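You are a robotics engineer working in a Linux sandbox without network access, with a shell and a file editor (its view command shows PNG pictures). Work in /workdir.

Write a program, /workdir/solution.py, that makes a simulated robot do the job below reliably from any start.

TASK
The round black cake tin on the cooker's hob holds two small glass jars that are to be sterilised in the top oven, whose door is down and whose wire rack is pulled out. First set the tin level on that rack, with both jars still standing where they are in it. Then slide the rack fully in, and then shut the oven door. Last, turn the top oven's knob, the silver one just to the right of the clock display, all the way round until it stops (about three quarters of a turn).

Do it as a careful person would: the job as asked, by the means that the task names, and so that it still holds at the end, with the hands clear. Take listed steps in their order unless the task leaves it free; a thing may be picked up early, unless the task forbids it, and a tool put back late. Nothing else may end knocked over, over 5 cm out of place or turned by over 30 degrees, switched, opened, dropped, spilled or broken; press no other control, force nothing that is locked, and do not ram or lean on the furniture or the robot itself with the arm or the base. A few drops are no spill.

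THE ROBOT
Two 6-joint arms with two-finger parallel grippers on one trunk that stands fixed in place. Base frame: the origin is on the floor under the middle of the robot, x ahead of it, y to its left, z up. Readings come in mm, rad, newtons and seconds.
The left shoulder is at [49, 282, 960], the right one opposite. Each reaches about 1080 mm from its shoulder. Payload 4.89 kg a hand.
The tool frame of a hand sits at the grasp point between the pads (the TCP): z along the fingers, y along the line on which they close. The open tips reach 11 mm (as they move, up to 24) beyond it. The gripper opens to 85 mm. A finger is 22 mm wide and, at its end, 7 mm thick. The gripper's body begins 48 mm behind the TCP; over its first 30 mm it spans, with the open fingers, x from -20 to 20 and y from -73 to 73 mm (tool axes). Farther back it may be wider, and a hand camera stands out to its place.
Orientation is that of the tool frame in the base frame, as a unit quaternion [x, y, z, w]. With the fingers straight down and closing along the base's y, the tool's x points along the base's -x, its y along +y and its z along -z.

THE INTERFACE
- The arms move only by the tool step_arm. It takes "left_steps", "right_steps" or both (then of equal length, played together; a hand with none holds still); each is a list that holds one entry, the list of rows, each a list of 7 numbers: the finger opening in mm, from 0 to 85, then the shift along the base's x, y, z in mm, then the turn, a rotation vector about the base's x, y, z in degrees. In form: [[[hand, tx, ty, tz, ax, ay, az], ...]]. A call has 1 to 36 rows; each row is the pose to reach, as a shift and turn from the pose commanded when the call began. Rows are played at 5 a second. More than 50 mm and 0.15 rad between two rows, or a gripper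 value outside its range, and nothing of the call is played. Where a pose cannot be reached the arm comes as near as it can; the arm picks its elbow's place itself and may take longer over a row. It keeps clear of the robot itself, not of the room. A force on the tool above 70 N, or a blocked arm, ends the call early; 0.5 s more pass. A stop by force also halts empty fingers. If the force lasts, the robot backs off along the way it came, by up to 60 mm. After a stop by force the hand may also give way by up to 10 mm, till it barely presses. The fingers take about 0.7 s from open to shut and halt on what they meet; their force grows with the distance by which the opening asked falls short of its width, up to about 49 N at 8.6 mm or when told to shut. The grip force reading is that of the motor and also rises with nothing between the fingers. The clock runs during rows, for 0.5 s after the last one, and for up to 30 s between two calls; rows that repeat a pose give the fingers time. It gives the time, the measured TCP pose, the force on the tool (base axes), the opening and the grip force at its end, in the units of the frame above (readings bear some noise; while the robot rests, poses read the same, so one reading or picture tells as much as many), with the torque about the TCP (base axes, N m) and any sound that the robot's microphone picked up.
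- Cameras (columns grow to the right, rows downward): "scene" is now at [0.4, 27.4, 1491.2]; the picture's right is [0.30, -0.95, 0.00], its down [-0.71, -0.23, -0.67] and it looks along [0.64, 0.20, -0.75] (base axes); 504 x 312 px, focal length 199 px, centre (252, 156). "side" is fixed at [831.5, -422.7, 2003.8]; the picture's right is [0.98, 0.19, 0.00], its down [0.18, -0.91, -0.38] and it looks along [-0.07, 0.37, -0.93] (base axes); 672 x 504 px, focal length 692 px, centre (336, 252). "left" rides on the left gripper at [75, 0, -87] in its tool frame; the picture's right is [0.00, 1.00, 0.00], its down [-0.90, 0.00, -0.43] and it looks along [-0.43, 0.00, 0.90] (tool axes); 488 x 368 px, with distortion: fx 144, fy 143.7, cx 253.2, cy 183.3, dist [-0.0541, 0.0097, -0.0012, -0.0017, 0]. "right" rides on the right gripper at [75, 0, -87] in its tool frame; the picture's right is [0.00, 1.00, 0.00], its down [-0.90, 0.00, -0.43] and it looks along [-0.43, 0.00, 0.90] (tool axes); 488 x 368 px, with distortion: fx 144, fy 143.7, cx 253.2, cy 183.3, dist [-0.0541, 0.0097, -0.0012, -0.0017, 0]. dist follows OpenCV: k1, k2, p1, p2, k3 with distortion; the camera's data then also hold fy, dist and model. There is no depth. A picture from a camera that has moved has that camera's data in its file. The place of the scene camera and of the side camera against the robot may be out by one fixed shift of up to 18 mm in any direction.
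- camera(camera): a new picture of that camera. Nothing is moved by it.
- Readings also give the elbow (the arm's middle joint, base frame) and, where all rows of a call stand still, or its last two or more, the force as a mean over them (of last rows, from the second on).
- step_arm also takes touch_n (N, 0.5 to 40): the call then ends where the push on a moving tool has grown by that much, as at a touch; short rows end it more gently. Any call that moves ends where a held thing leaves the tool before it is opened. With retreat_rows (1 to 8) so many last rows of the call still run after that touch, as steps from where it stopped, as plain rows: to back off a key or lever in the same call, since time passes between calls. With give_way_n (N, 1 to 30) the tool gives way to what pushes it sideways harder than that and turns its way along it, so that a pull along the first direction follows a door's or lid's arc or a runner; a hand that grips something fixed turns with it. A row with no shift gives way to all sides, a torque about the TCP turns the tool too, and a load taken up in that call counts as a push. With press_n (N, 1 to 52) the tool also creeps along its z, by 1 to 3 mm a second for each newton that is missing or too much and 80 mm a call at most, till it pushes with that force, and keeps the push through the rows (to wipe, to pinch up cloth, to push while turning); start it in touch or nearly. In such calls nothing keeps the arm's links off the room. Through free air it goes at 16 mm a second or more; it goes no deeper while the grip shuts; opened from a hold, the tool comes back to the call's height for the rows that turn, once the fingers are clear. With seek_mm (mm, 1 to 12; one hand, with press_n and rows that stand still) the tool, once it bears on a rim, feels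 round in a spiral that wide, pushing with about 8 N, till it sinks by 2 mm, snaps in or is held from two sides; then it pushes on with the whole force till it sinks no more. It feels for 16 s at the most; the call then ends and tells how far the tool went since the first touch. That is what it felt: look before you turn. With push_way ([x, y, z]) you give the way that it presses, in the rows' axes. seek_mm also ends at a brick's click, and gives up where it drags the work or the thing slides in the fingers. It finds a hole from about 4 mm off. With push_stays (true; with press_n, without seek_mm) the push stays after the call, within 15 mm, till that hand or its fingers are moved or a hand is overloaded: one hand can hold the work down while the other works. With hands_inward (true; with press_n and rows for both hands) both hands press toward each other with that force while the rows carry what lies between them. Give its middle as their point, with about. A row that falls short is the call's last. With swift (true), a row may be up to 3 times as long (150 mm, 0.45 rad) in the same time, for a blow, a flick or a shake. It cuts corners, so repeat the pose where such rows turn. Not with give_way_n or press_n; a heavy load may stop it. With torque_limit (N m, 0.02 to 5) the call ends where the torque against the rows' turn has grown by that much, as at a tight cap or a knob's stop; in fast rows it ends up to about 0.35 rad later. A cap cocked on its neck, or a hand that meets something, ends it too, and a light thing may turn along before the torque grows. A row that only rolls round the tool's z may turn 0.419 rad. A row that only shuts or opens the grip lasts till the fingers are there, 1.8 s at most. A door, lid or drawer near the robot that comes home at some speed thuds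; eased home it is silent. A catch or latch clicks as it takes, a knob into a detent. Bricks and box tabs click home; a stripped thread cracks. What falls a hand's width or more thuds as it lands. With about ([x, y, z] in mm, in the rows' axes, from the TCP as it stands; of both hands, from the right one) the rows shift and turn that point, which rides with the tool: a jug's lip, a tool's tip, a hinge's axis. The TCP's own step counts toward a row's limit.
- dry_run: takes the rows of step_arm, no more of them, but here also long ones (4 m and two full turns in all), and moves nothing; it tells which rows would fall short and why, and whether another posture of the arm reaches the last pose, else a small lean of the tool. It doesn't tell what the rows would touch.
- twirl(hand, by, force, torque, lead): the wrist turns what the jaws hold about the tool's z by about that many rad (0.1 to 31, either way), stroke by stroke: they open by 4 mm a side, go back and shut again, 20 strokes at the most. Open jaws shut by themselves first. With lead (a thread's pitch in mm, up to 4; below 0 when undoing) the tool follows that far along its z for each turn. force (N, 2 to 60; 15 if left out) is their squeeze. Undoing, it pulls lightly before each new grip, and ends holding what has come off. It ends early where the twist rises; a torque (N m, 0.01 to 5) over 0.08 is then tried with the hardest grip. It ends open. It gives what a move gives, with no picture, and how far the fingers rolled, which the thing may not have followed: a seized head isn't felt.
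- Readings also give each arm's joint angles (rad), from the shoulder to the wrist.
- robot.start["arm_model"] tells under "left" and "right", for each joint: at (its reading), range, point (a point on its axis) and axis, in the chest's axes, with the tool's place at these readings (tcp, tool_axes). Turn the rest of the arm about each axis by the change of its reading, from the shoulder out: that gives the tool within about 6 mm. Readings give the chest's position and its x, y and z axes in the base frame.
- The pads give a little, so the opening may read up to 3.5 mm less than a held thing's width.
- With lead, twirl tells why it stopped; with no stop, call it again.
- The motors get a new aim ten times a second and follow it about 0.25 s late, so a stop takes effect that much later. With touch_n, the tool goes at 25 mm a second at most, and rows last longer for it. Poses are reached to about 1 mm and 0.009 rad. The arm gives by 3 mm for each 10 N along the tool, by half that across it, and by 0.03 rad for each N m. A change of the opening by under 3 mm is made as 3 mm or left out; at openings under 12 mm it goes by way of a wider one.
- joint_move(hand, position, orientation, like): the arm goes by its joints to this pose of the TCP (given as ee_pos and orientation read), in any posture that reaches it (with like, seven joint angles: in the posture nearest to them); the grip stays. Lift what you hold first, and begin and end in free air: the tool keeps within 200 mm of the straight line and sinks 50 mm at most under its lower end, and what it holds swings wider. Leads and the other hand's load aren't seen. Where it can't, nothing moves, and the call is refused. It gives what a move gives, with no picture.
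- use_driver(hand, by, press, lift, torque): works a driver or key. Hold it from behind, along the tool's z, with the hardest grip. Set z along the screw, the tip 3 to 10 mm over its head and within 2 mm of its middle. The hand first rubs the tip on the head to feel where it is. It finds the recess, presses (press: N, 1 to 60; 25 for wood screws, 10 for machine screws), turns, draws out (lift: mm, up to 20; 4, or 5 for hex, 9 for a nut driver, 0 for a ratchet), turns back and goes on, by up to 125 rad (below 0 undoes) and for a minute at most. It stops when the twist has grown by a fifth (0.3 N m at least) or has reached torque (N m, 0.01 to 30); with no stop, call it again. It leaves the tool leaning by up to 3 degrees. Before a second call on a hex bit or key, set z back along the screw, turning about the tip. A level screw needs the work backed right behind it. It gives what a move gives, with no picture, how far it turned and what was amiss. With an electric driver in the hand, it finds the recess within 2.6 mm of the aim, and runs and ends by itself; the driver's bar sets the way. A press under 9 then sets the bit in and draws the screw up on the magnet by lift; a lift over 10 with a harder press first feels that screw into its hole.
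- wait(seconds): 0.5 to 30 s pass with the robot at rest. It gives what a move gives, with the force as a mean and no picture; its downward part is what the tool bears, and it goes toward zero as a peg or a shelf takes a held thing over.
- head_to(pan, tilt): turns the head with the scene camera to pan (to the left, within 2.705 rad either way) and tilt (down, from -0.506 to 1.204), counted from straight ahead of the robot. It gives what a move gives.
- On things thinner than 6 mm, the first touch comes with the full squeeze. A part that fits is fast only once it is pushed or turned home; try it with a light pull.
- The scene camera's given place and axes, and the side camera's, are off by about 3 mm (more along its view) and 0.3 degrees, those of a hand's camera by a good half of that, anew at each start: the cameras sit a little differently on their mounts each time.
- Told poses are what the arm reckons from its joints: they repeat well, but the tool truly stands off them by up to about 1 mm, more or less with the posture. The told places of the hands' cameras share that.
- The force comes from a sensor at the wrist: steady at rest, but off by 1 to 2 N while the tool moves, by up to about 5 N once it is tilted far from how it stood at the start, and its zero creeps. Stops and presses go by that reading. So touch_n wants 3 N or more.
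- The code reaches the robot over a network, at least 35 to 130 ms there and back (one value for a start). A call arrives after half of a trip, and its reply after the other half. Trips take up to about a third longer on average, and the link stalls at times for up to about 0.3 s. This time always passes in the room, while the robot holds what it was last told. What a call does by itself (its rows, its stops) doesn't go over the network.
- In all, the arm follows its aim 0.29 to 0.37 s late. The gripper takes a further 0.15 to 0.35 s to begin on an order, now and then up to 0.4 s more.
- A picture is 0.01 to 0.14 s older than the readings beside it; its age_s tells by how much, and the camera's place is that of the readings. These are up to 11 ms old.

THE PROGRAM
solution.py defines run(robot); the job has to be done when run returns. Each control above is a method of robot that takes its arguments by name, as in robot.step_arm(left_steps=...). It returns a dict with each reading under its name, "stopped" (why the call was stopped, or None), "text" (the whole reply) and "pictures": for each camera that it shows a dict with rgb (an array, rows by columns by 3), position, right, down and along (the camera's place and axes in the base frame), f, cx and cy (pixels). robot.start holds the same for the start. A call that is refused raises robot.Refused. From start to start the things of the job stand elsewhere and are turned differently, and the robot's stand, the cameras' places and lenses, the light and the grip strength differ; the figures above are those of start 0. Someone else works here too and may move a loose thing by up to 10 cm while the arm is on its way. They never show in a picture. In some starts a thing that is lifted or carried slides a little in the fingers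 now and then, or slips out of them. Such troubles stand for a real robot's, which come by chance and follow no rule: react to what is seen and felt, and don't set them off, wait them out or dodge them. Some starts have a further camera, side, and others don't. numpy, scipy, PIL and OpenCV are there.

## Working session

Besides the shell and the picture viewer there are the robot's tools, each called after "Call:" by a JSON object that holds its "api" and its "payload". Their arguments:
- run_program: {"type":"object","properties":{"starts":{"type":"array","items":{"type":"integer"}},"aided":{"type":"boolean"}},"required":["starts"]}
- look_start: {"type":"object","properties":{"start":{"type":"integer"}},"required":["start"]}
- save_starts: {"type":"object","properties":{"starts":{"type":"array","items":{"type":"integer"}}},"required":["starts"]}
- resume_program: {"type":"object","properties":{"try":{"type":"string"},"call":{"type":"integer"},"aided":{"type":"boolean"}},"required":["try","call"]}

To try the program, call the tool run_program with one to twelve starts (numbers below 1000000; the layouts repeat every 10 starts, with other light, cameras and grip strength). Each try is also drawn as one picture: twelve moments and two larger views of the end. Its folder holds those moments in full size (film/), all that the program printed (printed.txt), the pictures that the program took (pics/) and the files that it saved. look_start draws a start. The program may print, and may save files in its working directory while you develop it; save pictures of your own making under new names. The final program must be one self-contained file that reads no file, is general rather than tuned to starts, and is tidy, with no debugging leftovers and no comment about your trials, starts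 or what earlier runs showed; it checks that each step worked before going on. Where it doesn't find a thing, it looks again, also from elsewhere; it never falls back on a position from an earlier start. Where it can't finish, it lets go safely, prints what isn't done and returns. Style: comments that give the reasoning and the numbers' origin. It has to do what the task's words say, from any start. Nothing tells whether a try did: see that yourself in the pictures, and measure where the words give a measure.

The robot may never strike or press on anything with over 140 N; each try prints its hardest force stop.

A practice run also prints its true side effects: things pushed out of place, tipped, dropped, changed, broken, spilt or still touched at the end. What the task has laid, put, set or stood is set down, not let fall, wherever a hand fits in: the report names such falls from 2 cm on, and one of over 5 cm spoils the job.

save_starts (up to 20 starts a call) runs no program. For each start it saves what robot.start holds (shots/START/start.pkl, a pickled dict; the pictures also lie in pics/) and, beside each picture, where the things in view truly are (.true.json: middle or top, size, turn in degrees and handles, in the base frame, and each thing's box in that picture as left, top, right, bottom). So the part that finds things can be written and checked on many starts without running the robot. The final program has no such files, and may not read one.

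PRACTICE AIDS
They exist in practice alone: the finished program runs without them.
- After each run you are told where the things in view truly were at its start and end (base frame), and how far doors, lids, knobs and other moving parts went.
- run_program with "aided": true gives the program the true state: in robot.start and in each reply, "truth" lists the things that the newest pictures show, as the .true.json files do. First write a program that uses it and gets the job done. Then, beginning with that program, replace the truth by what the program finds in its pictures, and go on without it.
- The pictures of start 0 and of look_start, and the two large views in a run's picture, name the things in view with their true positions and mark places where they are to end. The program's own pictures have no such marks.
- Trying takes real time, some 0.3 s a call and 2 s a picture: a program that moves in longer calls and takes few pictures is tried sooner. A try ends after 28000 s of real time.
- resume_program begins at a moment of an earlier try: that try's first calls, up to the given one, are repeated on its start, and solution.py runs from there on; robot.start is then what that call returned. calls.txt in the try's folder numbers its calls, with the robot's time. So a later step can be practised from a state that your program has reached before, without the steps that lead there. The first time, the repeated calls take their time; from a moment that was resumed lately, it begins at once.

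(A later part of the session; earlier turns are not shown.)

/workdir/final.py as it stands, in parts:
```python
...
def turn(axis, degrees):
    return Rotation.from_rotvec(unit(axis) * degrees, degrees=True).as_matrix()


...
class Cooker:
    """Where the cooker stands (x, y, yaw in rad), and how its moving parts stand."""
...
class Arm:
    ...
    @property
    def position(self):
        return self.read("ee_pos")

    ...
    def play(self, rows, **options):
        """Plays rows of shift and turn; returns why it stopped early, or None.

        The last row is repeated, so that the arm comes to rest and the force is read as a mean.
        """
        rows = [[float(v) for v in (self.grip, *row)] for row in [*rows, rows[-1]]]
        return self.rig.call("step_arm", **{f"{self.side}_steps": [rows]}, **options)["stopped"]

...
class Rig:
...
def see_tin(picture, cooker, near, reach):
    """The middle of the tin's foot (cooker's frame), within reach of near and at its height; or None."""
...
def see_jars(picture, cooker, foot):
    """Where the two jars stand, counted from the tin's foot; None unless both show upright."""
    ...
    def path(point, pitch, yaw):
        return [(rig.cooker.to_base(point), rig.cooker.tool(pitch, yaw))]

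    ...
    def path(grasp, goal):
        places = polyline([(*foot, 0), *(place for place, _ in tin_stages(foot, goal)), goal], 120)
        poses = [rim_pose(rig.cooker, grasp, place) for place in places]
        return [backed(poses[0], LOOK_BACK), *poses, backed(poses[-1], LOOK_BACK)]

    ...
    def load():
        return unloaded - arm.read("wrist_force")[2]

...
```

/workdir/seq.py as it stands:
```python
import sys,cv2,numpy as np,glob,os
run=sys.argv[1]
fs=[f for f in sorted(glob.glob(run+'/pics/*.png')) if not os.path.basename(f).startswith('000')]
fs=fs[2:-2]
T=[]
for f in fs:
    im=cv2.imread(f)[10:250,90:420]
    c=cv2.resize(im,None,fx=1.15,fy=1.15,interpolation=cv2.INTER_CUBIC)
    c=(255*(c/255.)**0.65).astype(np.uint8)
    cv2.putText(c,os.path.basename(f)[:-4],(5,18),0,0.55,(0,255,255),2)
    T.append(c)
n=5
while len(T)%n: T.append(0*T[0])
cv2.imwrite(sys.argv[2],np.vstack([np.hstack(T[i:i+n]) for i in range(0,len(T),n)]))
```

View /workdir/s102.png

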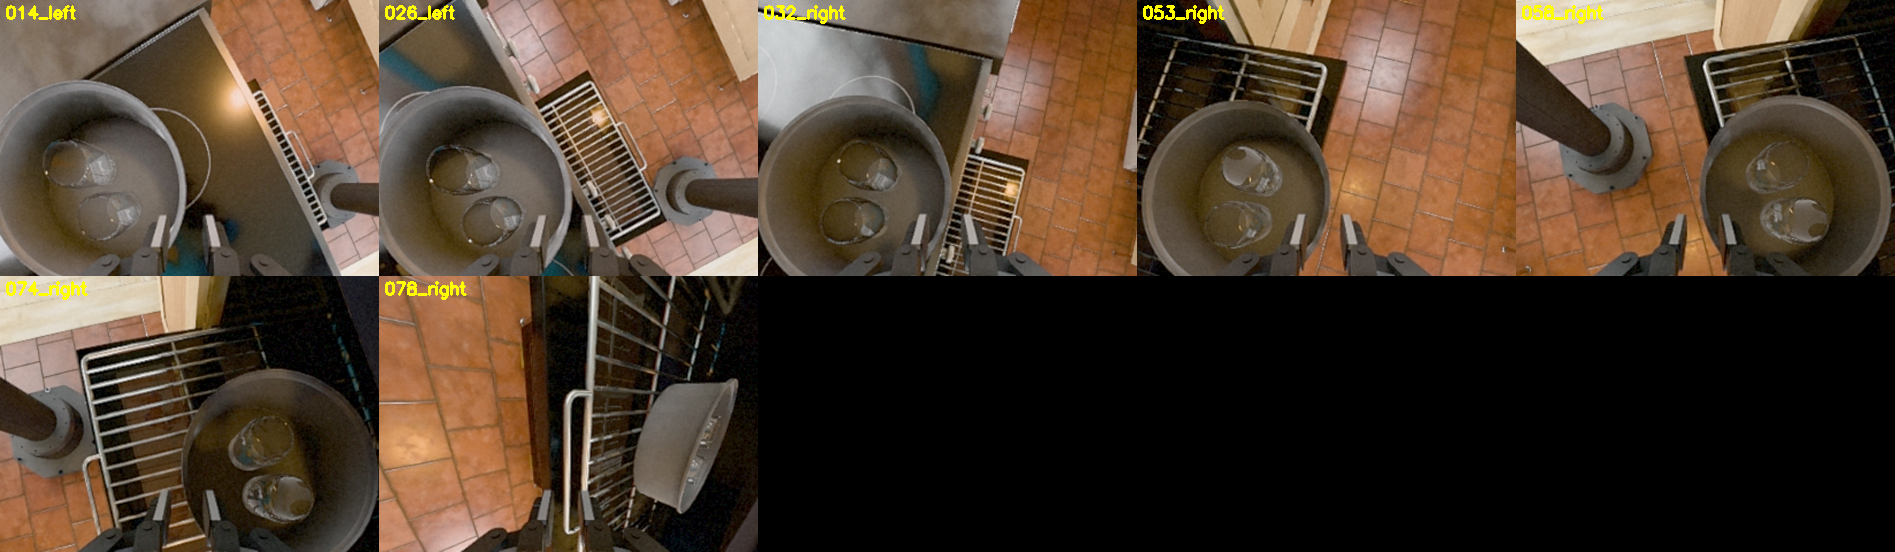

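View /workdir/runs/022_start100/film.png

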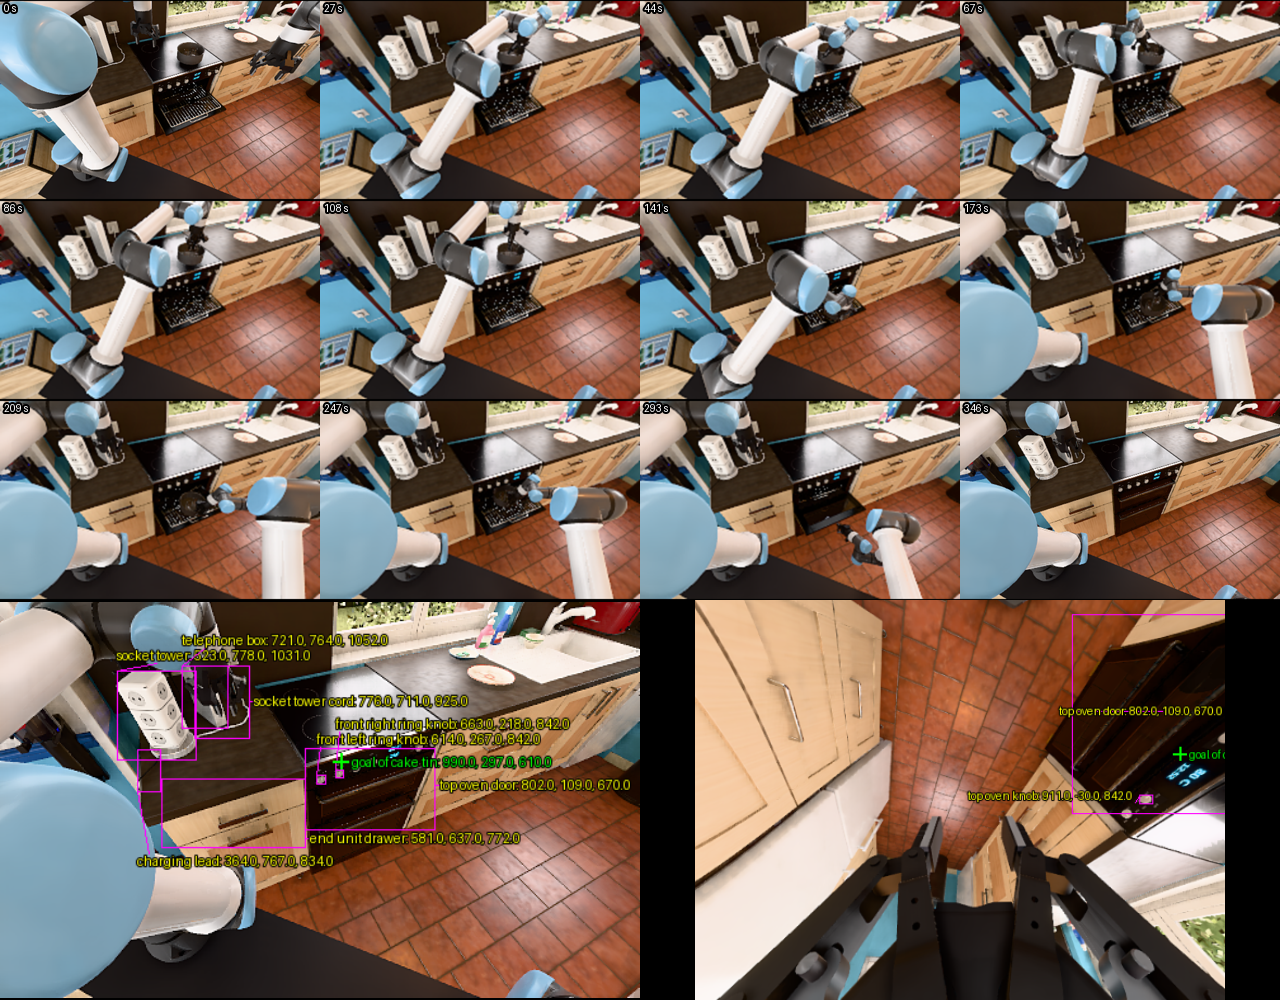

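Call:
{"api": "run_program", "payload": {"starts": [210,321,432,543,654,765,876,987,1098,1209]}}

```text
start 210: the program ran to its end; ended at 181 s after 59 calls; force stops 0; side effects: none; picture: runs/023_start210/film.png
truly, at the start (base frame, mm): cake tin middle [966.0, 151.0, 948.0], turned -135.0 degrees; top oven rack top [806.0, 113.0, 610.0], turned -45.0 degrees; top oven rack middle [805.0, 112.0, 606.0], slid to 260.0 (shut 0.0, open 260.0); top oven door middle [720.0, 27.0, 553.0], turned to 88.0 degrees (shut 0.0, open 88.0); top oven knob middle [911.0, -30.0, 842.0], turned to 0.0 degrees (shut 0.0, open 280.0); front left ring knob middle [614.0, 267.0, 842.0], turned to 0.0 degrees (shut 0.0, open 200.0); front right ring knob middle [663.0, 218.0, 842.0], turned to 0.0 degrees (shut 0.0, open 200.0); rear left ring knob middle [713.0, 168.0, 842.0], turned to 0.0 degrees (shut 0.0, open 200.0); rear right ring knob middle [762.0, 119.0, 842.0], turned to -0.0 degrees (shut 0.0, open 200.0)
truly, at the end (base frame, mm): cake tin middle [949.0, 254.0, 647.0], turned -117.0 degrees; top oven rack top [990.0, 297.0, 610.0], turned -45.0 degrees; top oven rack middle [989.0, 296.0, 606.0], slid to 0.0 (shut 0.0, open 260.0); top oven door middle [802.0, 109.0, 670.0], turned to 0.0 degrees (shut 0.0, open 88.0); top oven knob middle [911.0, -30.0, 842.0], turned to 280.0 degrees (shut 0.0, open 280.0); socket tower middle [523.0, 778.0, 1031.0], turned -75.0 degrees; front left ring knob middle [614.0, 267.0, 842.0], turned to 0.0 degrees (shut 0.0, open 200.0); telephone box middle [721.0, 764.0, 1052.0], turned -115.0 degrees; end unit drawer middle [581.0, 637.0, 772.0], slid to 0.0 (shut 0.0, open 450.0); front right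 ring knob middle [663.0, 218.0, 842.0], turned to 0.0 degrees (shut 0.0, open 200.0); socket tower cord middle [776.0, 711.0, 925.0]; charging lead middle [364.0, 767.0, 834.0]
truly, parts that move: top oven rack slides from 0 (shut) to 260 (open) mm: 260 at the start, 0 to 260 on the way, 0 at the end; top oven door turns from 0 (shut) to 88 (open) degrees: 88 at the start, -0 to 88 on the way, 0 at the end; top oven knob turns from 0 (shut) to 280 (open) degrees: 0 at the start, 0 to 280 on the way, 280 at the end; front left ring knob turns from 0 (shut) to 200 (open) degrees: 0 at the start, 0 to 0 on the way, 0 at the end; front right ring knob turns from 0 (shut) to 200 (open) degrees: 0 at the start, 0 to 0 on the way, 0 at the end; rear left ring knob turns from 0 (shut) to 200 (open) degrees: 0 at the start, 0 to 0 on the way, 0 at the end; rear right ring knob turns from 0 (shut) to 200 (open) degrees: -0 at the start, -0 to -0 on the way, -0 at the end; end unit drawer slides from 0 (shut) to 450 (open) mm: 0 at the start, 0 to 0 on the way, 0 at the end
The tin is in the oven, the door is shut and the knob is at its stop.

start 321: the program ran to its end; ended at 199 s after 62 calls; force stops 0; side effects: none; picture: runs/023_start321/film.png
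truly, at the start (base frame, mm): cake tin middle [790.0, -483.0, 948.0], turned -180.0 degrees; top oven rack top [650.0, -390.0, 610.0], turned -90.0 degrees; top oven rack middle [649.0, -390.0, 606.0], slid to 260.0 (shut 0.0, open 260.0); top oven door middle [529.0, -390.0, 553.0], turned to 88.0 degrees (shut 0.0, open 88.0); top oven knob middle [623.0, -565.0, 842.0], turned to -0.0 degrees (shut 0.0, open 280.0); front left ring knob middle [623.0, -145.0, 842.0], turned to -0.0 degrees (shut 0.0, open 200.0); front right ring knob middle [623.0, -215.0, 842.0], turned to -0.0 degrees (shut 0.0, open 200.0); rear right ring knob middle [623.0, -355.0, 842.0], turned to -0.0 degrees (shut 0.0, open 200.0); yoghurt jar middle [790.0, -451.0, 949.0], turned -180.0 degrees; yoghurt jar middle [790.0, -515.0, 949.0], turned 180.0 degrees; main oven knob middle [623.0, -635.0, 842.0], turned to -0.0 degrees (shut 0.0, open 280.0); rear left ring knob middle [623.0, -285.0, 842.0], turned to -0.0 degrees (shut 0.0, open 200.0)
truly, at the end (base frame, mm): cake tin middle [877.0, -384.0, 647.0], turned -178.0 degrees; top oven rack middle [909.0, -390.0, 606.0], slid to -0.0 (shut 0.0, open 260.0); top oven door middle [644.0, -390.0, 670.0], turned to 0.0 degrees (shut 0.0, open 88.0); top oven knob middle [623.0, -565.0, 842.0], turned to 280.0 degrees (shut 0.0, open 280.0)
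truly, parts that move: top oven rack slides from 0 (shut) to 260 (open) mm: 260 at the start, -0 to 260 on the way, -0 at the end; top oven door turns from 0 (shut) to 88 (open) degrees: 88 at the start, -0 to 88 on the way, 0 at the end; top oven knob turns from 0 (shut) to 280 (open) degrees: -0 at the start, -0 to 280 on the way, 280 at the end; front left ring knob turns from 0 (shut) to 200 (open) degrees: -0 at the start, -0 to -0 on the way, -0 at the end; front right ring knob turns from 0 (shut) to 200 (open) degrees: -0 at the start, -0 to -0 on the way, -0 at the end; rear right ring knob turns from 0 (shut) to 200 (open) degrees: -0 at the start, -0 to -0 on the way, -0 at the end; main oven knob turns from 0 (shut) to 280 (open) degrees: -0 at the start, -0 to -0 on the way, -0 at the end; rear left ring knob turns from 0 (shut) to 200 (open) degrees: -0 at the start, -0 to -0 on the way, -0 at the end
The tin is in the oven, the door is shut and the knob is at its stop.

start 432: the program ran to its end; ended at 209 s after 73 calls; force stops 0; side effects: none; picture: runs/023_start432/film.png
truly, at the start (base frame, mm): cake tin middle [1025.0, 205.0, 948.0], turned -135.0 degrees; top oven rack top [771.0, 148.0, 610.0], turned -45.0 degrees; top oven rack middle [770.0, 148.0, 606.0], slid to 260.0 (shut 0.0, open 260.0); top oven door middle [685.0, 63.0, 553.0], turned to 88.0 degrees (shut 0.0, open 88.0); top oven knob middle [875.0, 5.0, 842.0], turned to -0.0 degrees (shut 0.0, open 280.0); front left ring knob middle [578.0, 302.0, 842.0], turned to -0.0 degrees (shut 0.0, open 200.0); front right ring knob middle [628.0, 253.0, 842.0], turned to -0.0 degrees (shut 0.0, open 200.0); rear left ring knob middle [677.0, 203.0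, 842.0], turned to -0.0 degrees (shut 0.0, open 200.0); rear right ring knob middle [727.0, 154.0, 842.0], turned to 0.0 degrees (shut 0.0, open 200.0)
truly, at the end (base frame, mm): cake tin middle [948.0, 330.0, 647.0], turned -132.0 degrees; top oven rack middle [954.0, 332.0, 606.0], slid to -0.0 (shut 0.0, open 260.0); top oven door middle [767.0, 144.0, 670.0], turned to 0.0 degrees (shut 0.0, open 88.0); top oven knob middle [875.0, 5.0, 842.0], turned to 280.0 degrees (shut 0.0, open 280.0); front left ring knob middle [578.0, 302.0, 842.0], turned to -0.0 degrees (shut 0.0, open 200.0); socket tower middle [488.0, 813.0, 1031.0], turned -75.0 degrees; front right ring knob middle [628.0, 253.0, 842.0], turned to -0.0 degrees (shut 0.0, open 200.0); telephone box middle [686.0, 799.0, 1052.0], turned -115.0 degrees; end unit drawer middle [545.0, 673.0, 772.0], slid to 0.0 (shut 0.0, open 450.0); socket tower cord middle [740.0, 746.0, 925.0]; rear left ring knob middle [677.0, 203.0, 842.0], turned to -0.0 degrees (shut 0.0, open 200.0)
truly, parts that move: top oven rack slides from 0 (shut) to 260 (open) mm: 260 at the start, -0 to 260 on the way, -0 at the end; top oven door turns from 0 (shut) to 88 (open) degrees: 88 at the start, -0 to 88 on the way, 0 at the end; top oven knob turns from 0 (shut) to 280 (open) degrees: -0 at the start, -0 to 280 on the way, 280 at the end; front left ring knob turns from 0 (shut) to 200 (open) degrees: -0 at the start, -0 to -0 on the way, -0 at the end; front right ring knob turns from 0 (shut) to 200 (open) degrees: -0 at the start, -0 to -0 on the way, -0 at the end; rear left ring knob turns from 0 (shut) to 200 (open) degrees: -0 at the start, -0 to -0 on the way, -0 at the end; rear right ring knob turns from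 0 (shut) to 200 (open) degrees: 0 at the start, 0 to 0 on the way, 0 at the end; end unit drawer slides from 0 (shut) to 450 (open) mm: 0 at the start, 0 to 0 on the way, 0 at the end
The tin is in the oven, the door is shut and the knob is at its stop.

start 543: the program ran to its end; ended at 238 s after 68 calls; force stops 0; side effects: none; picture: runs/023_start543/film.png
truly, at the start (base frame, mm): cake tin middle [790.0, -580.0, 948.0], turned 180.0 degrees; top oven rack top [650.0, -490.0, 610.0], turned -90.0 degrees; top oven rack middle [649.0, -490.0, 606.0], slid to 260.0 (shut 0.0, open 260.0); top oven door middle [529.0, -490.0, 553.0], turned to 88.0 degrees (shut 0.0, open 88.0); top oven knob middle [622.0, -665.0, 842.0], turned to -0.0 degrees (shut 0.0, open 280.0); rear right ring knob middle [623.0, -455.0, 842.0], turned to -0.0 degrees (shut 0.0, open 200.0); rear left ring knob middle [623.0, -385.0, 842.0], turned to -0.0 degrees (shut 0.0, open 200.0); main oven knob middle [622.0, -735.0, 842.0], turned to -0.0 degrees (shut 0.0, open 280.0); front left ring knob middle [623.0, -245.0, 842.0], turned to -0.0 degrees (shut 0.0, open 200.0); yoghurt jar middle [790.0, -548.0, 949.0], turned 180.0 degrees; front right ring knob middle [623.0, -315.0, 842.0], turned to 0.0 degrees (shut 0.0, open 200.0); yoghurt jar middle [790.0, -612.0, 949.0], turned 180.0 degrees
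truly, at the end (base frame, mm): cake tin middle [881.0, -492.0, 647.0], turned 179.0 degrees; top oven rack middle [909.0, -490.0, 606.0], slid to -0.0 (shut 0.0, open 260.0); top oven door middle [644.0, -490.0, 670.0], turned to 0.0 degrees (shut 0.0, open 88.0); top oven knob middle [622.0, -665.0, 842.0], turned to 280.0 degrees (shut 0.0, open 280.0)
truly, parts that move: top oven rack slides from 0 (shut) to 260 (open) mm: 260 at the start, -0 to 260 on the way, -0 at the end; top oven door turns from 0 (shut) to 88 (open) degrees: 88 at the start, -0 to 88 on the way, 0 at the end; top oven knob turns from 0 (shut) to 280 (open) degrees: -0 at the start, -0 to 280 on the way, 280 at the end; rear right ring knob turns from 0 (shut) to 200 (open) degrees: -0 at the start, -0 to -0 on the way, -0 at the end; rear left ring knob turns from 0 (shut) to 200 (open) degrees: -0 at the start, -0 to -0 on the way, -0 at the end; main oven knob turns from 0 (shut) to 280 (open) degrees: -0 at the start, -0 to -0 on the way, -0 at the end; front left ring knob turns from 0 (shut) to 200 (open) degrees: -0 at the start, -0 to -0 on the way, -0 at the end; front right ring knob turns from 0 (shut) to 200 (open) degrees: 0 at the start, 0 to 0 on the way, 0 at the end
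The tin is in the oven, the door is shut and the knob is at its stop.

start 654: the program ran to its end; ended at 169 s after 57 calls; force stops 0; side effects: none; picture: runs/023_start654/film.png
truly, at the start (base frame, mm): cake tin middle [925.0, 105.0, 948.0], turned -135.0 degrees; top oven rack top [771.0, 148.0, 610.0], turned -45.0 degrees; top oven rack middle [770.0, 148.0, 606.0], slid to 260.0 (shut 0.0, open 260.0); top oven door middle [685.0, 63.0, 553.0], turned to 88.0 degrees (shut 0.0, open 88.0); top oven knob middle [875.0, 5.0, 842.0], turned to -0.0 degrees (shut 0.0, open 280.0); front left ring knob middle [578.0, 302.0, 842.0], turned to -0.0 degrees (shut 0.0, open 200.0); front right ring knob middle [628.0, 253.0, 842.0], turned to -0.0 degrees (shut 0.0, open 200.0); rear left ring knob middle [677.0, 203.0, 842.0], turned to -0.0 degrees (shut 0.0, open 200.0); rear right ring knob middle [727.0, 154.0, 842.0], turned to -0.0 degrees (shut 0.0, open 200.0); yoghurt jar middle [902.0, 127.0, 949.0], turned -135.0 degrees
truly, at the end (base frame, mm): cake tin middle [948.0, 328.0, 647.0], turned -133.0 degrees; top oven rack middle [954.0, 332.0, 606.0], slid to -0.0 (shut 0.0, open 260.0); top oven door middle [767.0, 144.0, 670.0], turned to 0.0 degrees (shut 0.0, open 88.0); top oven knob middle [875.0, 5.0, 842.0], turned to 280.0 degrees (shut 0.0, open 280.0); front left ring knob middle [578.0, 302.0, 842.0], turned to -0.0 degrees (shut 0.0, open 200.0); socket tower middle [488.0, 813.0, 1031.0], turned -75.0 degrees; front right ring knob middle [628.0, 253.0, 842.0], turned to -0.0 degrees (shut 0.0, open 200.0); telephone box middle [686.0, 799.0, 1052.0], turned -115.0 degrees; end unit drawer middle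 [545.0, 673.0, 772.0], slid to 0.0 (shut 0.0, open 450.0); socket tower cord middle [740.0, 746.0, 925.0]; rear left ring knob middle [677.0, 203.0, 842.0], turned to -0.0 degrees (shut 0.0, open 200.0)
truly, parts that move: top oven rack slides from 0 (shut) to 260 (open) mm: 260 at the start, -0 to 260 on the way, -0 at the end; top oven door turns from 0 (shut) to 88 (open) degrees: 88 at the start, -0 to 88 on the way, 0 at the end; top oven knob turns from 0 (shut) to 280 (open) degrees: -0 at the start, -0 to 280 on the way, 280 at the end; front left ring knob turns from 0 (shut) to 200 (open) degrees: -0 at the start, -0 to -0 on the way, -0 at the end; front right ring knob turns from 0 (shut) to 200 (open) degrees: -0 at the start, -0 to -0 on the way, -0 at the end; rear left ring knob turns from 0 (shut) to 200 (open) degrees: -0 at the start, -0 to -0 on the way, -0 at the end; rear right ring knob turns from 0 (shut) to 200 (open) degrees: -0 at the start, -0 to -0 on the way, -0 at the end; end unit drawer slides from 0 (shut) to 450 (open) mm: 0 at the start, 0 to 0 on the way, 0 at the end
The tin is in the oven, the door is shut and the knob is at its stop.

start 765: the program ran to its end; ended at 206 s after 72 calls; force stops 0; side effects: none; picture: runs/023_start765/film.png
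truly, at the start (base frame, mm): cake tin middle [998.0, 120.0, 948.0], turned -135.0 degrees; top oven rack top [771.0, 148.0, 610.0], turned -45.0 degrees; top oven rack middle [770.0, 148.0, 606.0], slid to 260.0 (shut 0.0, open 260.0); top oven door middle [685.0, 63.0, 553.0], turned to 88.0 degrees (shut 0.0, open 88.0); top oven knob middle [875.0, 5.0, 842.0], turned to -0.0 degrees (shut 0.0, open 280.0); front left ring knob middle [578.0, 302.0, 842.0], turned to -0.0 degrees (shut 0.0, open 200.0); front right ring knob middle [628.0, 253.0, 842.0], turned to 0.0 degrees (shut 0.0, open 200.0); rear left ring knob middle [677.0, 203.0, 842.0], turned to -0.0 degrees (shut 0.0, open 200.0); rear right ring knob middle [727.0, 154.0, 842.0], turned to -0.0 degrees (shut 0.0, open 200.0)
truly, at the end (base frame, mm): cake tin middle [948.0, 326.0, 647.0], turned -134.0 degrees; top oven rack middle [954.0, 332.0, 606.0], slid to 0.0 (shut 0.0, open 260.0); top oven door middle [767.0, 144.0, 670.0], turned to 0.0 degrees (shut 0.0, open 88.0); top oven knob middle [875.0, 5.0, 842.0], turned to 280.0 degrees (shut 0.0, open 280.0); front left ring knob middle [578.0, 302.0, 842.0], turned to -0.0 degrees (shut 0.0, open 200.0); front right ring knob middle [628.0, 253.0, 842.0], turned to 0.0 degrees (shut 0.0, open 200.0); telephone box middle [686.0, 799.0, 1052.0], turned -115.0 degrees; end unit drawer middle [545.0, 673.0, 772.0], slid to 0.0 (shut 0.0, open 450.0); socket tower cord middle [740.0, 746.0, 925.0]; rear left ring knob middle [677.0, 203.0, 842.0], turned to -0.0 degrees (shut 0.0, open 200.0)
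truly, parts that move: top oven rack slides from 0 (shut) to 260 (open) mm: 260 at the start, 0 to 260 on the way, 0 at the end; top oven door turns from 0 (shut) to 88 (open) degrees: 88 at the start, 0 to 88 on the way, 0 at the end; top oven knob turns from 0 (shut) to 280 (open) degrees: -0 at the start, -0 to 280 on the way, 280 at the end; front left ring knob turns from 0 (shut) to 200 (open) degrees: -0 at the start, -0 to -0 on the way, -0 at the end; front right ring knob turns from 0 (shut) to 200 (open) degrees: 0 at the start, 0 to 0 on the way, 0 at the end; rear left ring knob turns from 0 (shut) to 200 (open) degrees: -0 at the start, -0 to -0 on the way, -0 at the end; rear right ring knob turns from 0 (shut) to 200 (open) degrees: -0 at the start, -0 to -0 on the way, -0 at the end; end unit drawer slides from 0 (shut) to 450 (open) mm: 0 at the start, 0 to 0 on the way, 0 at the end
The tin is in the oven, the door is shut and the knob is at its stop.

start 876: the program ran to its end; ended at 180 s after 59 calls; force stops 0; side effects: none; picture: runs/023_start876/film.png
truly, at the start (base frame, mm): cake tin middle [958.0, 159.0, 948.0], turned -135.0 degrees; top oven rack top [806.0, 113.0, 610.0], turned -45.0 degrees; top oven rack middle [805.0, 112.0, 606.0], slid to 260.0 (shut 0.0, open 260.0); top oven door middle [720.0, 27.0, 553.0], turned to 88.0 degrees (shut 0.0, open 88.0); top oven knob middle [911.0, -30.0, 842.0], turned to -0.0 degrees (shut 0.0, open 280.0); front left ring knob middle [614.0, 267.0, 842.0], turned to -0.0 degrees (shut 0.0, open 200.0); front right ring knob middle [663.0, 218.0, 842.0], turned to -0.0 degrees (shut 0.0, open 200.0); rear left ring knob middle [713.0, 168.0, 842.0], turned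 to -0.0 degrees (shut 0.0, open 200.0); rear right ring knob middle [762.0, 119.0, 842.0], turned to 0.0 degrees (shut 0.0, open 200.0); yoghurt jar middle [936.0, 182.0, 949.0], turned -135.0 degrees
truly, at the end (base frame, mm): cake tin middle [950.0, 260.0, 647.0], turned -117.0 degrees; top oven rack top [990.0, 297.0, 610.0], turned -45.0 degrees; top oven rack middle [989.0, 296.0, 606.0], slid to 0.0 (shut 0.0, open 260.0); top oven door middle [802.0, 109.0, 670.0], turned to 0.0 degrees (shut 0.0, open 88.0); top oven knob middle [911.0, -30.0, 842.0], turned to 280.0 degrees (shut 0.0, open 280.0); socket tower middle [523.0, 778.0, 1031.0], turned -75.0 degrees; front left ring knob middle [614.0, 267.0, 842.0], turned to -0.0 degrees (shut 0.0, open 200.0); telephone box middle [721.0, 764.0, 1052.0], turned -115.0 degrees; end unit drawer middle [581.0, 637.0, 772.0], slid to 0.0 (shut 0.0, open 450.0); front right ring knob middle [663.0, 218.0, 842.0], turned to -0.0 degrees (shut 0.0, open 200.0); socket tower cord middle [776.0, 711.0, 925.0]; charging lead middle [364.0, 767.0, 834.0]
truly, parts that move: top oven rack slides from 0 (shut) to 260 (open) mm: 260 at the start, -0 to 260 on the way, 0 at the end; top oven door turns from 0 (shut) to 88 (open) degrees: 88 at the start, 0 to 88 on the way, 0 at the end; top oven knob turns from 0 (shut) to 280 (open) degrees: -0 at the start, -0 to 280 on the way, 280 at the end; front left ring knob turns from 0 (shut) to 200 (open) degrees: -0 at the start, -0 to -0 on the way, -0 at the end; front right ring knob turns from 0 (shut) to 200 (open) degrees: -0 at the start, -0 to -0 on the way, -0 at the end; rear left ring knob turns from 0 (shut) to 200 (open) degrees: -0 at the start, -0 to -0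 on the way, -0 at the end; rear right ring knob turns from 0 (shut) to 200 (open) degrees: 0 at the start, 0 to 0 on the way, 0 at the end; end unit drawer slides from 0 (shut) to 450 (open) mm: 0 at the start, 0 to 0 on the way, 0 at the end
The tin is in the oven, the door is shut and the knob is at its stop.

start 987: the program ran to its end; ended at 196 s after 68 calls; force stops 0; side effects: none; picture: runs/023_start987/film.png
truly, at the start (base frame, mm): cake tin middle [961.0, 227.0, 948.0], turned -135.0 degrees; top oven rack top [806.0, 184.0, 610.0], turned -45.0 degrees; top oven rack middle [805.0, 183.0, 606.0], slid to 260.0 (shut 0.0, open 260.0); top oven door middle [720.0, 98.0, 553.0], turned to 88.0 degrees (shut 0.0, open 88.0); top oven knob middle [911.0, 41.0, 842.0], turned to -0.0 degrees (shut 0.0, open 280.0); front left ring knob middle [614.0, 338.0, 842.0], turned to -0.0 degrees (shut 0.0, open 200.0); front right ring knob middle [663.0, 288.0, 842.0], turned to -0.0 degrees (shut 0.0, open 200.0); rear left ring knob middle [713.0, 239.0, 842.0], turned to 0.0 degrees (shut 0.0, open 200.0); rear right ring knob middle [762.0, 189.0, 842.0], turned to -0.0 degrees (shut 0.0, open 200.0)
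truly, at the end (base frame, mm): cake tin middle [951.0, 326.0, 647.0], turned -137.0 degrees; top oven rack top [990.0, 368.0, 610.0], turned -45.0 degrees; top oven rack middle [989.0, 367.0, 606.0], slid to 0.0 (shut 0.0, open 260.0); top oven door middle [802.0, 180.0, 670.0], turned to 0.0 degrees (shut 0.0, open 88.0); top oven knob middle [911.0, 41.0, 842.0], turned to 280.0 degrees (shut 0.0, open 280.0); front left ring knob middle [614.0, 338.0, 842.0], turned to -0.0 degrees (shut 0.0, open 200.0); front right ring knob middle [663.0, 288.0, 842.0], turned to -0.0 degrees (shut 0.0, open 200.0); socket tower middle [523.0, 849.0, 1031.0], turned -75.0 degrees; rear left ring knob middle [713.0, 239.0, 842.0], turned to 0.0 degrees (shut 0.0, open 200.0); larder lower door middle [232.0, -841.0, 1161.0], turned to 0.0 degrees (shut 0.0, open 100.0)
truly, parts that move: top oven rack slides from 0 (shut) to 260 (open) mm: 260 at the start, -0 to 260 on the way, 0 at the end; top oven door turns from 0 (shut) to 88 (open) degrees: 88 at the start, -0 to 88 on the way, 0 at the end; top oven knob turns from 0 (shut) to 280 (open) degrees: -0 at the start, -0 to 280 on the way, 280 at the end; front left ring knob turns from 0 (shut) to 200 (open) degrees: -0 at the start, -0 to -0 on the way, -0 at the end; front right ring knob turns from 0 (shut) to 200 (open) degrees: -0 at the start, -0 to -0 on the way, -0 at the end; rear left ring knob turns from 0 (shut) to 200 (open) degrees: 0 at the start, 0 to 0 on the way, 0 at the end; rear right ring knob turns from 0 (shut) to 200 (open) degrees: -0 at the start, -0 to -0 on the way, -0 at the end; main oven knob turns from 0 (shut) to 280 (open) degrees: -0 at the start, -0 to -0 on the way, -0 at the end
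The tin is in the oven, the door is shut and the knob is at its stop.

start 1098: the program ran to its end; ended at 211 s after 73 calls; force stops 0; side effects: none; picture: runs/023_start1098/film.png
truly, at the start (base frame, mm): cake tin middle [1063.0, 101.0, 948.0], turned -135.0 degrees; top oven rack top [841.0, 78.0, 610.0], turned -45.0 degrees; top oven rack middle [841.0, 77.0, 606.0], slid to 260.0 (shut 0.0, open 260.0); top oven door middle [756.0, -8.0, 553.0], turned to 88.0 degrees (shut 0.0, open 88.0); top oven knob middle [946.0, -65.0, 842.0], turned to -0.0 degrees (shut 0.0, open 280.0); front left ring knob middle [649.0, 232.0, 842.0], turned to 0.0 degrees (shut 0.0, open 200.0); front right ring knob middle [698.0, 182.0, 842.0], turned to -0.0 degrees (shut 0.0, open 200.0); rear left ring knob middle [748.0, 133.0, 842.0], turned to -0.0 degrees (shut 0.0, open 200.0)
truly, at the end (base frame, mm): cake tin middle [1018.0, 258.0, 647.0], turned -130.0 degrees; top oven rack middle [1025.0, 261.0, 606.0], slid to 0.0 (shut 0.0, open 260.0); top oven door middle [837.0, 74.0, 670.0], turned to 0.0 degrees (shut 0.0, open 88.0); top oven knob middle [946.0, -65.0, 842.0], turned to 280.0 degrees (shut 0.0, open 280.0); socket tower middle [559.0, 742.0, 1031.0], turned -75.0 degrees; telephone box middle [757.0, 728.0, 1052.0], turned -115.0 degrees; charging lead middle [399.0, 731.0, 834.0]; end unit drawer middle [616.0, 602.0, 772.0], slid to 0.0 (shut 0.0, open 450.0); front left ring knob middle [649.0, 232.0, 842.0], turned to 0.0 degrees (shut 0.0, open 200.0)
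truly, parts that move: top oven rack slides from 0 (shut) to 260 (open) mm: 260 at the start, -0 to 260 on the way, 0 at the end; top oven door turns from 0 (shut) to 88 (open) degrees: 88 at the start, 0 to 88 on the way, 0 at the end; top oven knob turns from 0 (shut) to 280 (open) degrees: -0 at the start, -0 to 280 on the way, 280 at the end; front left ring knob turns from 0 (shut) to 200 (open) degrees: 0 at the start, 0 to 0 on the way, 0 at the end; front right ring knob turns from 0 (shut) to 200 (open) degrees: -0 at the start, -0 to -0 on the way, -0 at the end; rear left ring knob turns from 0 (shut) to 200 (open) degrees: -0 at the start, -0 to -0 on the way, -0 at the end; end unit drawer slides from 0 (shut) to 450 (open) mm: 0 at the start, 0 to 0 on the way, 0 at the end; rear right ring knob turns from 0 (shut) to 200 (open) degrees: -0 at the start, -0 to -0 on the way, -0 at the end
The tin is in the oven, the door is shut and the knob is at its stop.

start 1209: the program ran to its end; ended at 178 s after 59 calls; force stops 0; side effects: none; picture: runs/023_start1209/film.png
truly, at the start (base frame, mm): cake tin middle [965.0, 216.0, 948.0], turned -135.0 degrees; top oven rack top [735.0, 184.0, 610.0], turned -45.0 degrees; top oven rack middle [735.0, 183.0, 606.0], slid to 260.0 (shut 0.0, open 260.0); top oven door middle [650.0, 98.0, 553.0], turned to 88.0 degrees (shut 0.0, open 88.0); top oven knob middle [840.0, 41.0, 842.0], turned to 0.0 degrees (shut 0.0, open 280.0); front right ring knob middle [592.0, 288.0, 842.0], turned to -0.0 degrees (shut 0.0, open 200.0); front left ring knob middle [543.0, 338.0, 842.0], turned to -0.0 degrees (shut 0.0, open 200.0); rear left ring knob middle [642.0, 239.0, 842.0],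 turned to -0.0 degrees (shut 0.0, open 200.0); rear right ring knob middle [691.0, 189.0, 842.0], turned to -0.0 degrees (shut 0.0, open 200.0)
truly, at the end (base frame, mm): cake tin middle [884.0, 333.0, 647.0], turned -136.0 degrees; top oven rack top [919.0, 368.0, 610.0], turned -45.0 degrees; top oven rack middle [919.0, 367.0, 606.0], slid to 0.0 (shut 0.0, open 260.0); top oven door middle [731.0, 180.0, 670.0], turned to 0.0 degrees (shut 0.0, open 88.0); top oven knob middle [840.0, 41.0, 842.0], turned to 280.0 degrees (shut 0.0, open 280.0); front left ring knob middle [543.0, 338.0, 842.0], turned to -0.0 degrees (shut 0.0, open 200.0); front right ring knob middle [592.0, 288.0, 842.0], turned to -0.0 degrees (shut 0.0, open 200.0); socket tower middle [452.0, 849.0, 1031.0], turned -75.0 degrees; rear left ring knob middle [642.0, 239.0, 842.0], turned to -0.0 degrees (shut 0.0, open 200.0); telephone box middle [650.0, 835.0, 1052.0], turned -115.0 degrees; socket tower cord middle [705.0, 782.0, 925.0]; end unit drawer middle [510.0, 708.0, 772.0], slid to 0.0 (shut 0.0, open 450.0)
truly, parts that move: top oven rack slides from 0 (shut) to 260 (open) mm: 260 at the start, -0 to 260 on the way, 0 at the end; top oven door turns from 0 (shut) to 88 (open) degrees: 88 at the start, -0 to 88 on the way, 0 at the end; top oven knob turns from 0 (shut) to 280 (open) degrees: 0 at the start, 0 to 280 on the way, 280 at the end; front right ring knob turns from 0 (shut) to 200 (open) degrees: -0 at the start, -0 to -0 on the way, -0 at the end; front left ring knob turns from 0 (shut) to 200 (open) degrees: -0 at the start, -0 to -0 on the way, -0 at the end; rear left ring knob turns from 0 (shut) to 200 (open) degrees: -0 at the start, -0 to -0 on the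 way, -0 at the end; rear right ring knob turns from 0 (shut) to 200 (open) degrees: -0 at the start, -0 to -0 on the way, -0 at the end; end unit drawer slides from 0 (shut) to 450 (open) mm: 0 at the start, 0 to 0 on the way, 0 at the end
The tin is in the oven, the door is shut and the knob is at its stop.
```

```bash
cd /workdir && cmp solution.py final.py && cat > meas2.py <<'EOF'
import json,cv2,numpy as np,glob,os
import importlib.util
sp=importlib.util.spec_from_file_location('S','solution.py');S=importlib.util.module_from_spec(sp);sp.loader.exec_module(S)
def pic(f):
    p=json.load(open(f[:-4]+'.json'));p['position']=np.array(p['position'])
    p['rgb']=cv2.imread(f)[...,::-1].copy();return p
# true knob place, cooker yaw, tin's turn (end - start)
T={210:((911,-30),45,18),321:((623,-565),0,2),432:((875,5),45,3),543:((622,-665),0,-1),654:((875,5),45,2),765:((875,5),45,1),
876:((911,-30),45,18),987:((911,41),45,-2),1098:((946,-65),45,5),1209:((840,41),45,-1)}
true=np.array([[0,-32],[0,32]])
def tile(f,s):
    c=cv2.resize(cv2.imread(f)[20:230,120:390],None,fx=1.4,fy=1.4,interpolation=cv2.INTER_CUBIC)
    c=(255*(c/255.)**0.65).astype(np.uint8);cv2.putText(c,f'{s} {os.path.basename(f)[:-4]}',(5,18),0,0.55,(0,255,255),2);return c
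A,B=[],[]
for s,(k,yaw,spin) in T.items():
    o=np.array([*k,0])-S.turn(S.UP,yaw)@np.array([S.KNOB_D+11,S.OVEN_KNOB_L,0]);c=S.Cooker(o[0],o[1],np.radians(yaw))
    fs=[f for f in sorted(glob.glob(f'runs/023_start{s}/pics/*.png')) if not os.path.basename(f).startswith('000')][2:-3]
    for f in fs:
        p=pic(f);hob=p['position'][2]>1000
        ft=S.see_tin(p,c,np.array([250,0,S.HOB_Z] if hob else [-50,0,S.RACK_Z]),330 if hob else 200)
        j=None if ft is None else S.see_jars(p,c,ft)
        if j is not None:
            j=j@S.turn(S.UP,0 if hob else spin);j=np.linalg.norm(j[np.argsort(j[:,1])][:,:2]-true,axis=1).round()
        print(s,os.path.basename(f),None if ft is None else ft.round(),j)
    A.append(tile(fs[0],s));B.append(tile(fs[-1],s))
cv2.imwrite('ba2.png',np.vstack([np.hstack(A[:5]),np.hstack(B[:5]),np.hstack(A[5:]),np.hstack(B[5:])]))
EOF
python3 meas2.py; python3 seq.py runs/023_start987 s987.png; for s in 987; do awk '{printf "%s:%s(%s) ", $1, $4, $2}' runs/023_start$s/calls.txt | sed 's/step_arm//g'; echo; done; awk '{printf "%s:%s(%s) ", $1, $4, $2}' runs/022_start107/calls.txt | sed 's/step_arm//g'
```

```text
210 013_left.png [148. -86. 911.] [3. 2.]
210 035_left.png [-50.  -2. 610.] [0. 4.]
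321 011_right.png [148. -92. 911.] [2. 3.]
321 033_right.png [-24.   6. 610.] [1. 1.]
432 013_left.png [ 229. -140.  911.] [3. 2.]
432 026_left.png [107. -29. 911.] [3. 2.]
432 032_right.png [106. -28. 911.] [4. 0.]
432 055_right.png [  5.   3. 610.] [0. 3.]
543 022_right.png [151. -90. 911.] [3. 3.]
543 042_right.png [-17.  -1. 610.] [3. 1.]
654 011_right.png [  88. -139.  911.] [3. 4.]
654 032_right.png [  3.   2. 610.] [4. 4.]
765 013_left.png [ 149. -181.  911.] [4. 3.]
765 025_left.png [103. -81. 911.] [2. 3.]
765 030_right.png [104. -79. 911.] [3. 0.]
765 053_right.png [  3.   2. 610.] [1. 2.]
876 013_left.png [149. -74. 911.] [2. 3.]
876 035_left.png [-45.   3. 610.] [3. 4.]
987 013_left.png [150. -79. 911.] [4. 4.]
987 033_left.png [-47.  -2. 610.] [6. 4.]
987 039_right.png [-70.  -3. 610.] None
987 063_right.png None None
1098 013_left.png [ 179. -142.  911.] [2. 4.]
1098 025_left.png [102. -28. 911.] [0. 6.]
1098 031_right.png [105. -23. 911.] [4. 0.]
1098 055_right.png [  4.   4. 610.] [3. 2.]
1209 013_left.png [ 196. -142.  911.] [3. 3.]
1209 035_left.png [-38.  -1. 610.] [6. 2.]
1:(3.0) 2:(4.9) 3:(8.4) 4:camera(8.6) 5:(11.2) 6:camera(11.3) 7:(17.8) 8:(19.8) 9:(26.5) 10:camera(26.6) 11:(28.0) 12:(32.5) 13:(34.2) 14:(35.5) 15:(37.0) 16:(47.2) 17:(49.5) 18:(53.6) 19:(56.9) 20:(62.4) 21:(66.0) 22:(67.1) 23:(69.0) 24:(71.7) 25:camera(71.8) 26:(79.3) 27:(80.8) 28:(85.7) 29:camera(85.8) 30:(86.9) 31:(89.9) 32:(91.6) 33:(99.5) 34:(104.6) 35:(106.3) 36:(108.1) 37:(110.0) 38:(111.7) 39:(117.2) 40:(118.3) 41:(121.8) 42:(131.1) 43:(136.0) 44:(138.3) 45:(140.3) 46:(145.2) 47:camera(145.3) 48:(148.1) 49:camera(148.2) 50:(149.4) 51:(152.2) 52:(153.9) 53:(157.5) 54:(159.2) 55:(161.7) 56:(166.7) 57:camera(166.7) 58:(169.6) 59:camera(169.7) 60:(171.1) 61:(173.8) 62:(175.5) 63:(180.6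) 64:(184.4) 65:(185.8) 66:(187.5) 67:(190.2) 68:(195.5) 
1:(3.0) 2:(5.0) 3:(8.6) 4:camera(8.7) 5:(11.5) 6:camera(11.6) 7:(18.2) 8:(20.2) 9:(27.0) 10:camera(27.1) 11:(28.6) 12:(33.2) 13:(35.0) 14:(36.2) 15:(37.9) 16:(48.2) 17:(50.4) 18:(54.6) 19:(58.0) 20:(63.6) 21:(67.3) 22:(68.5) 23:(69.8) 24:(71.0) 25:(73.8) 26:(76.7) 27:camera(76.8) 28:(84.5) 29:(86.1) 30:(91.1) 31:camera(91.2) 32:(92.5) 33:(95.5) 34:(97.3) 35:(105.3) 36:(110.5) 37:(112.1) 38:(113.7) 39:(115.8) 40:(117.4) 41:(123.0) 42:(124.2) 43:(127.7) 44:(136.6) 45:(141.4) 46:(143.8) 47:(145.9) 48:(151.5) 49:camera(151.6) 50:(154.6) 51:camera(154.7) 52:(156.0) 53:(158.6) 54:(161.1) 55:(169.3) 56:(172.7) 57:(174.1) 58:(176.1) 59:(178.9) 60:(185.5) 
```

View /workdir/ba2.png

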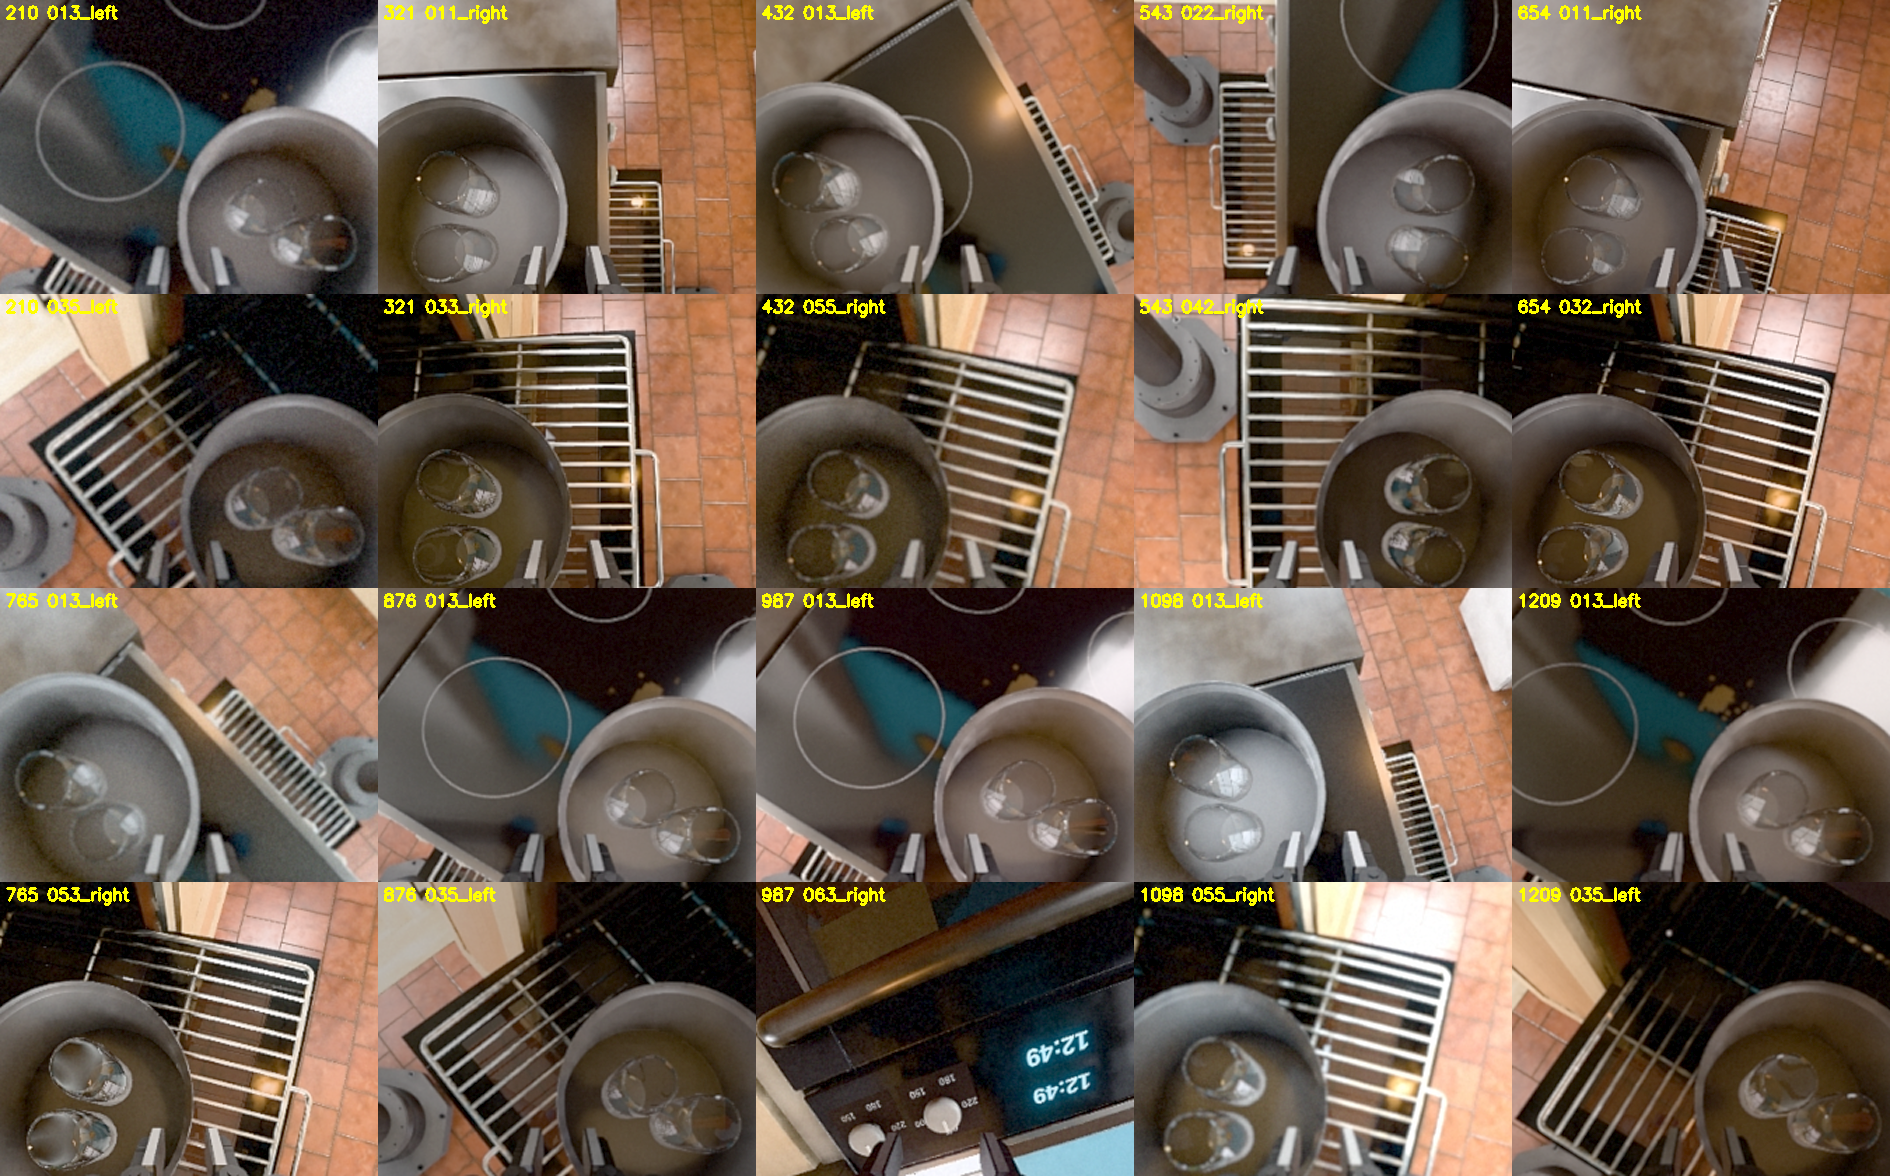

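View /workdir/s987.png

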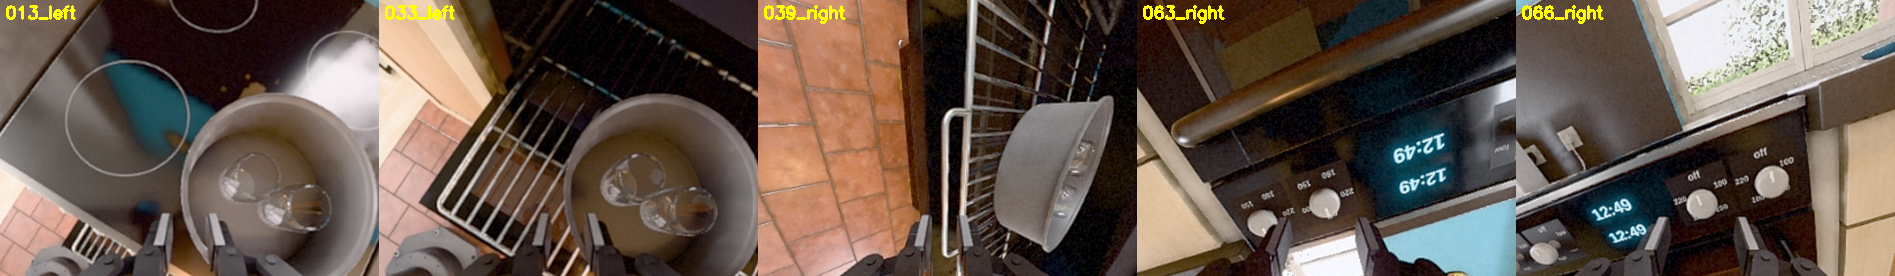

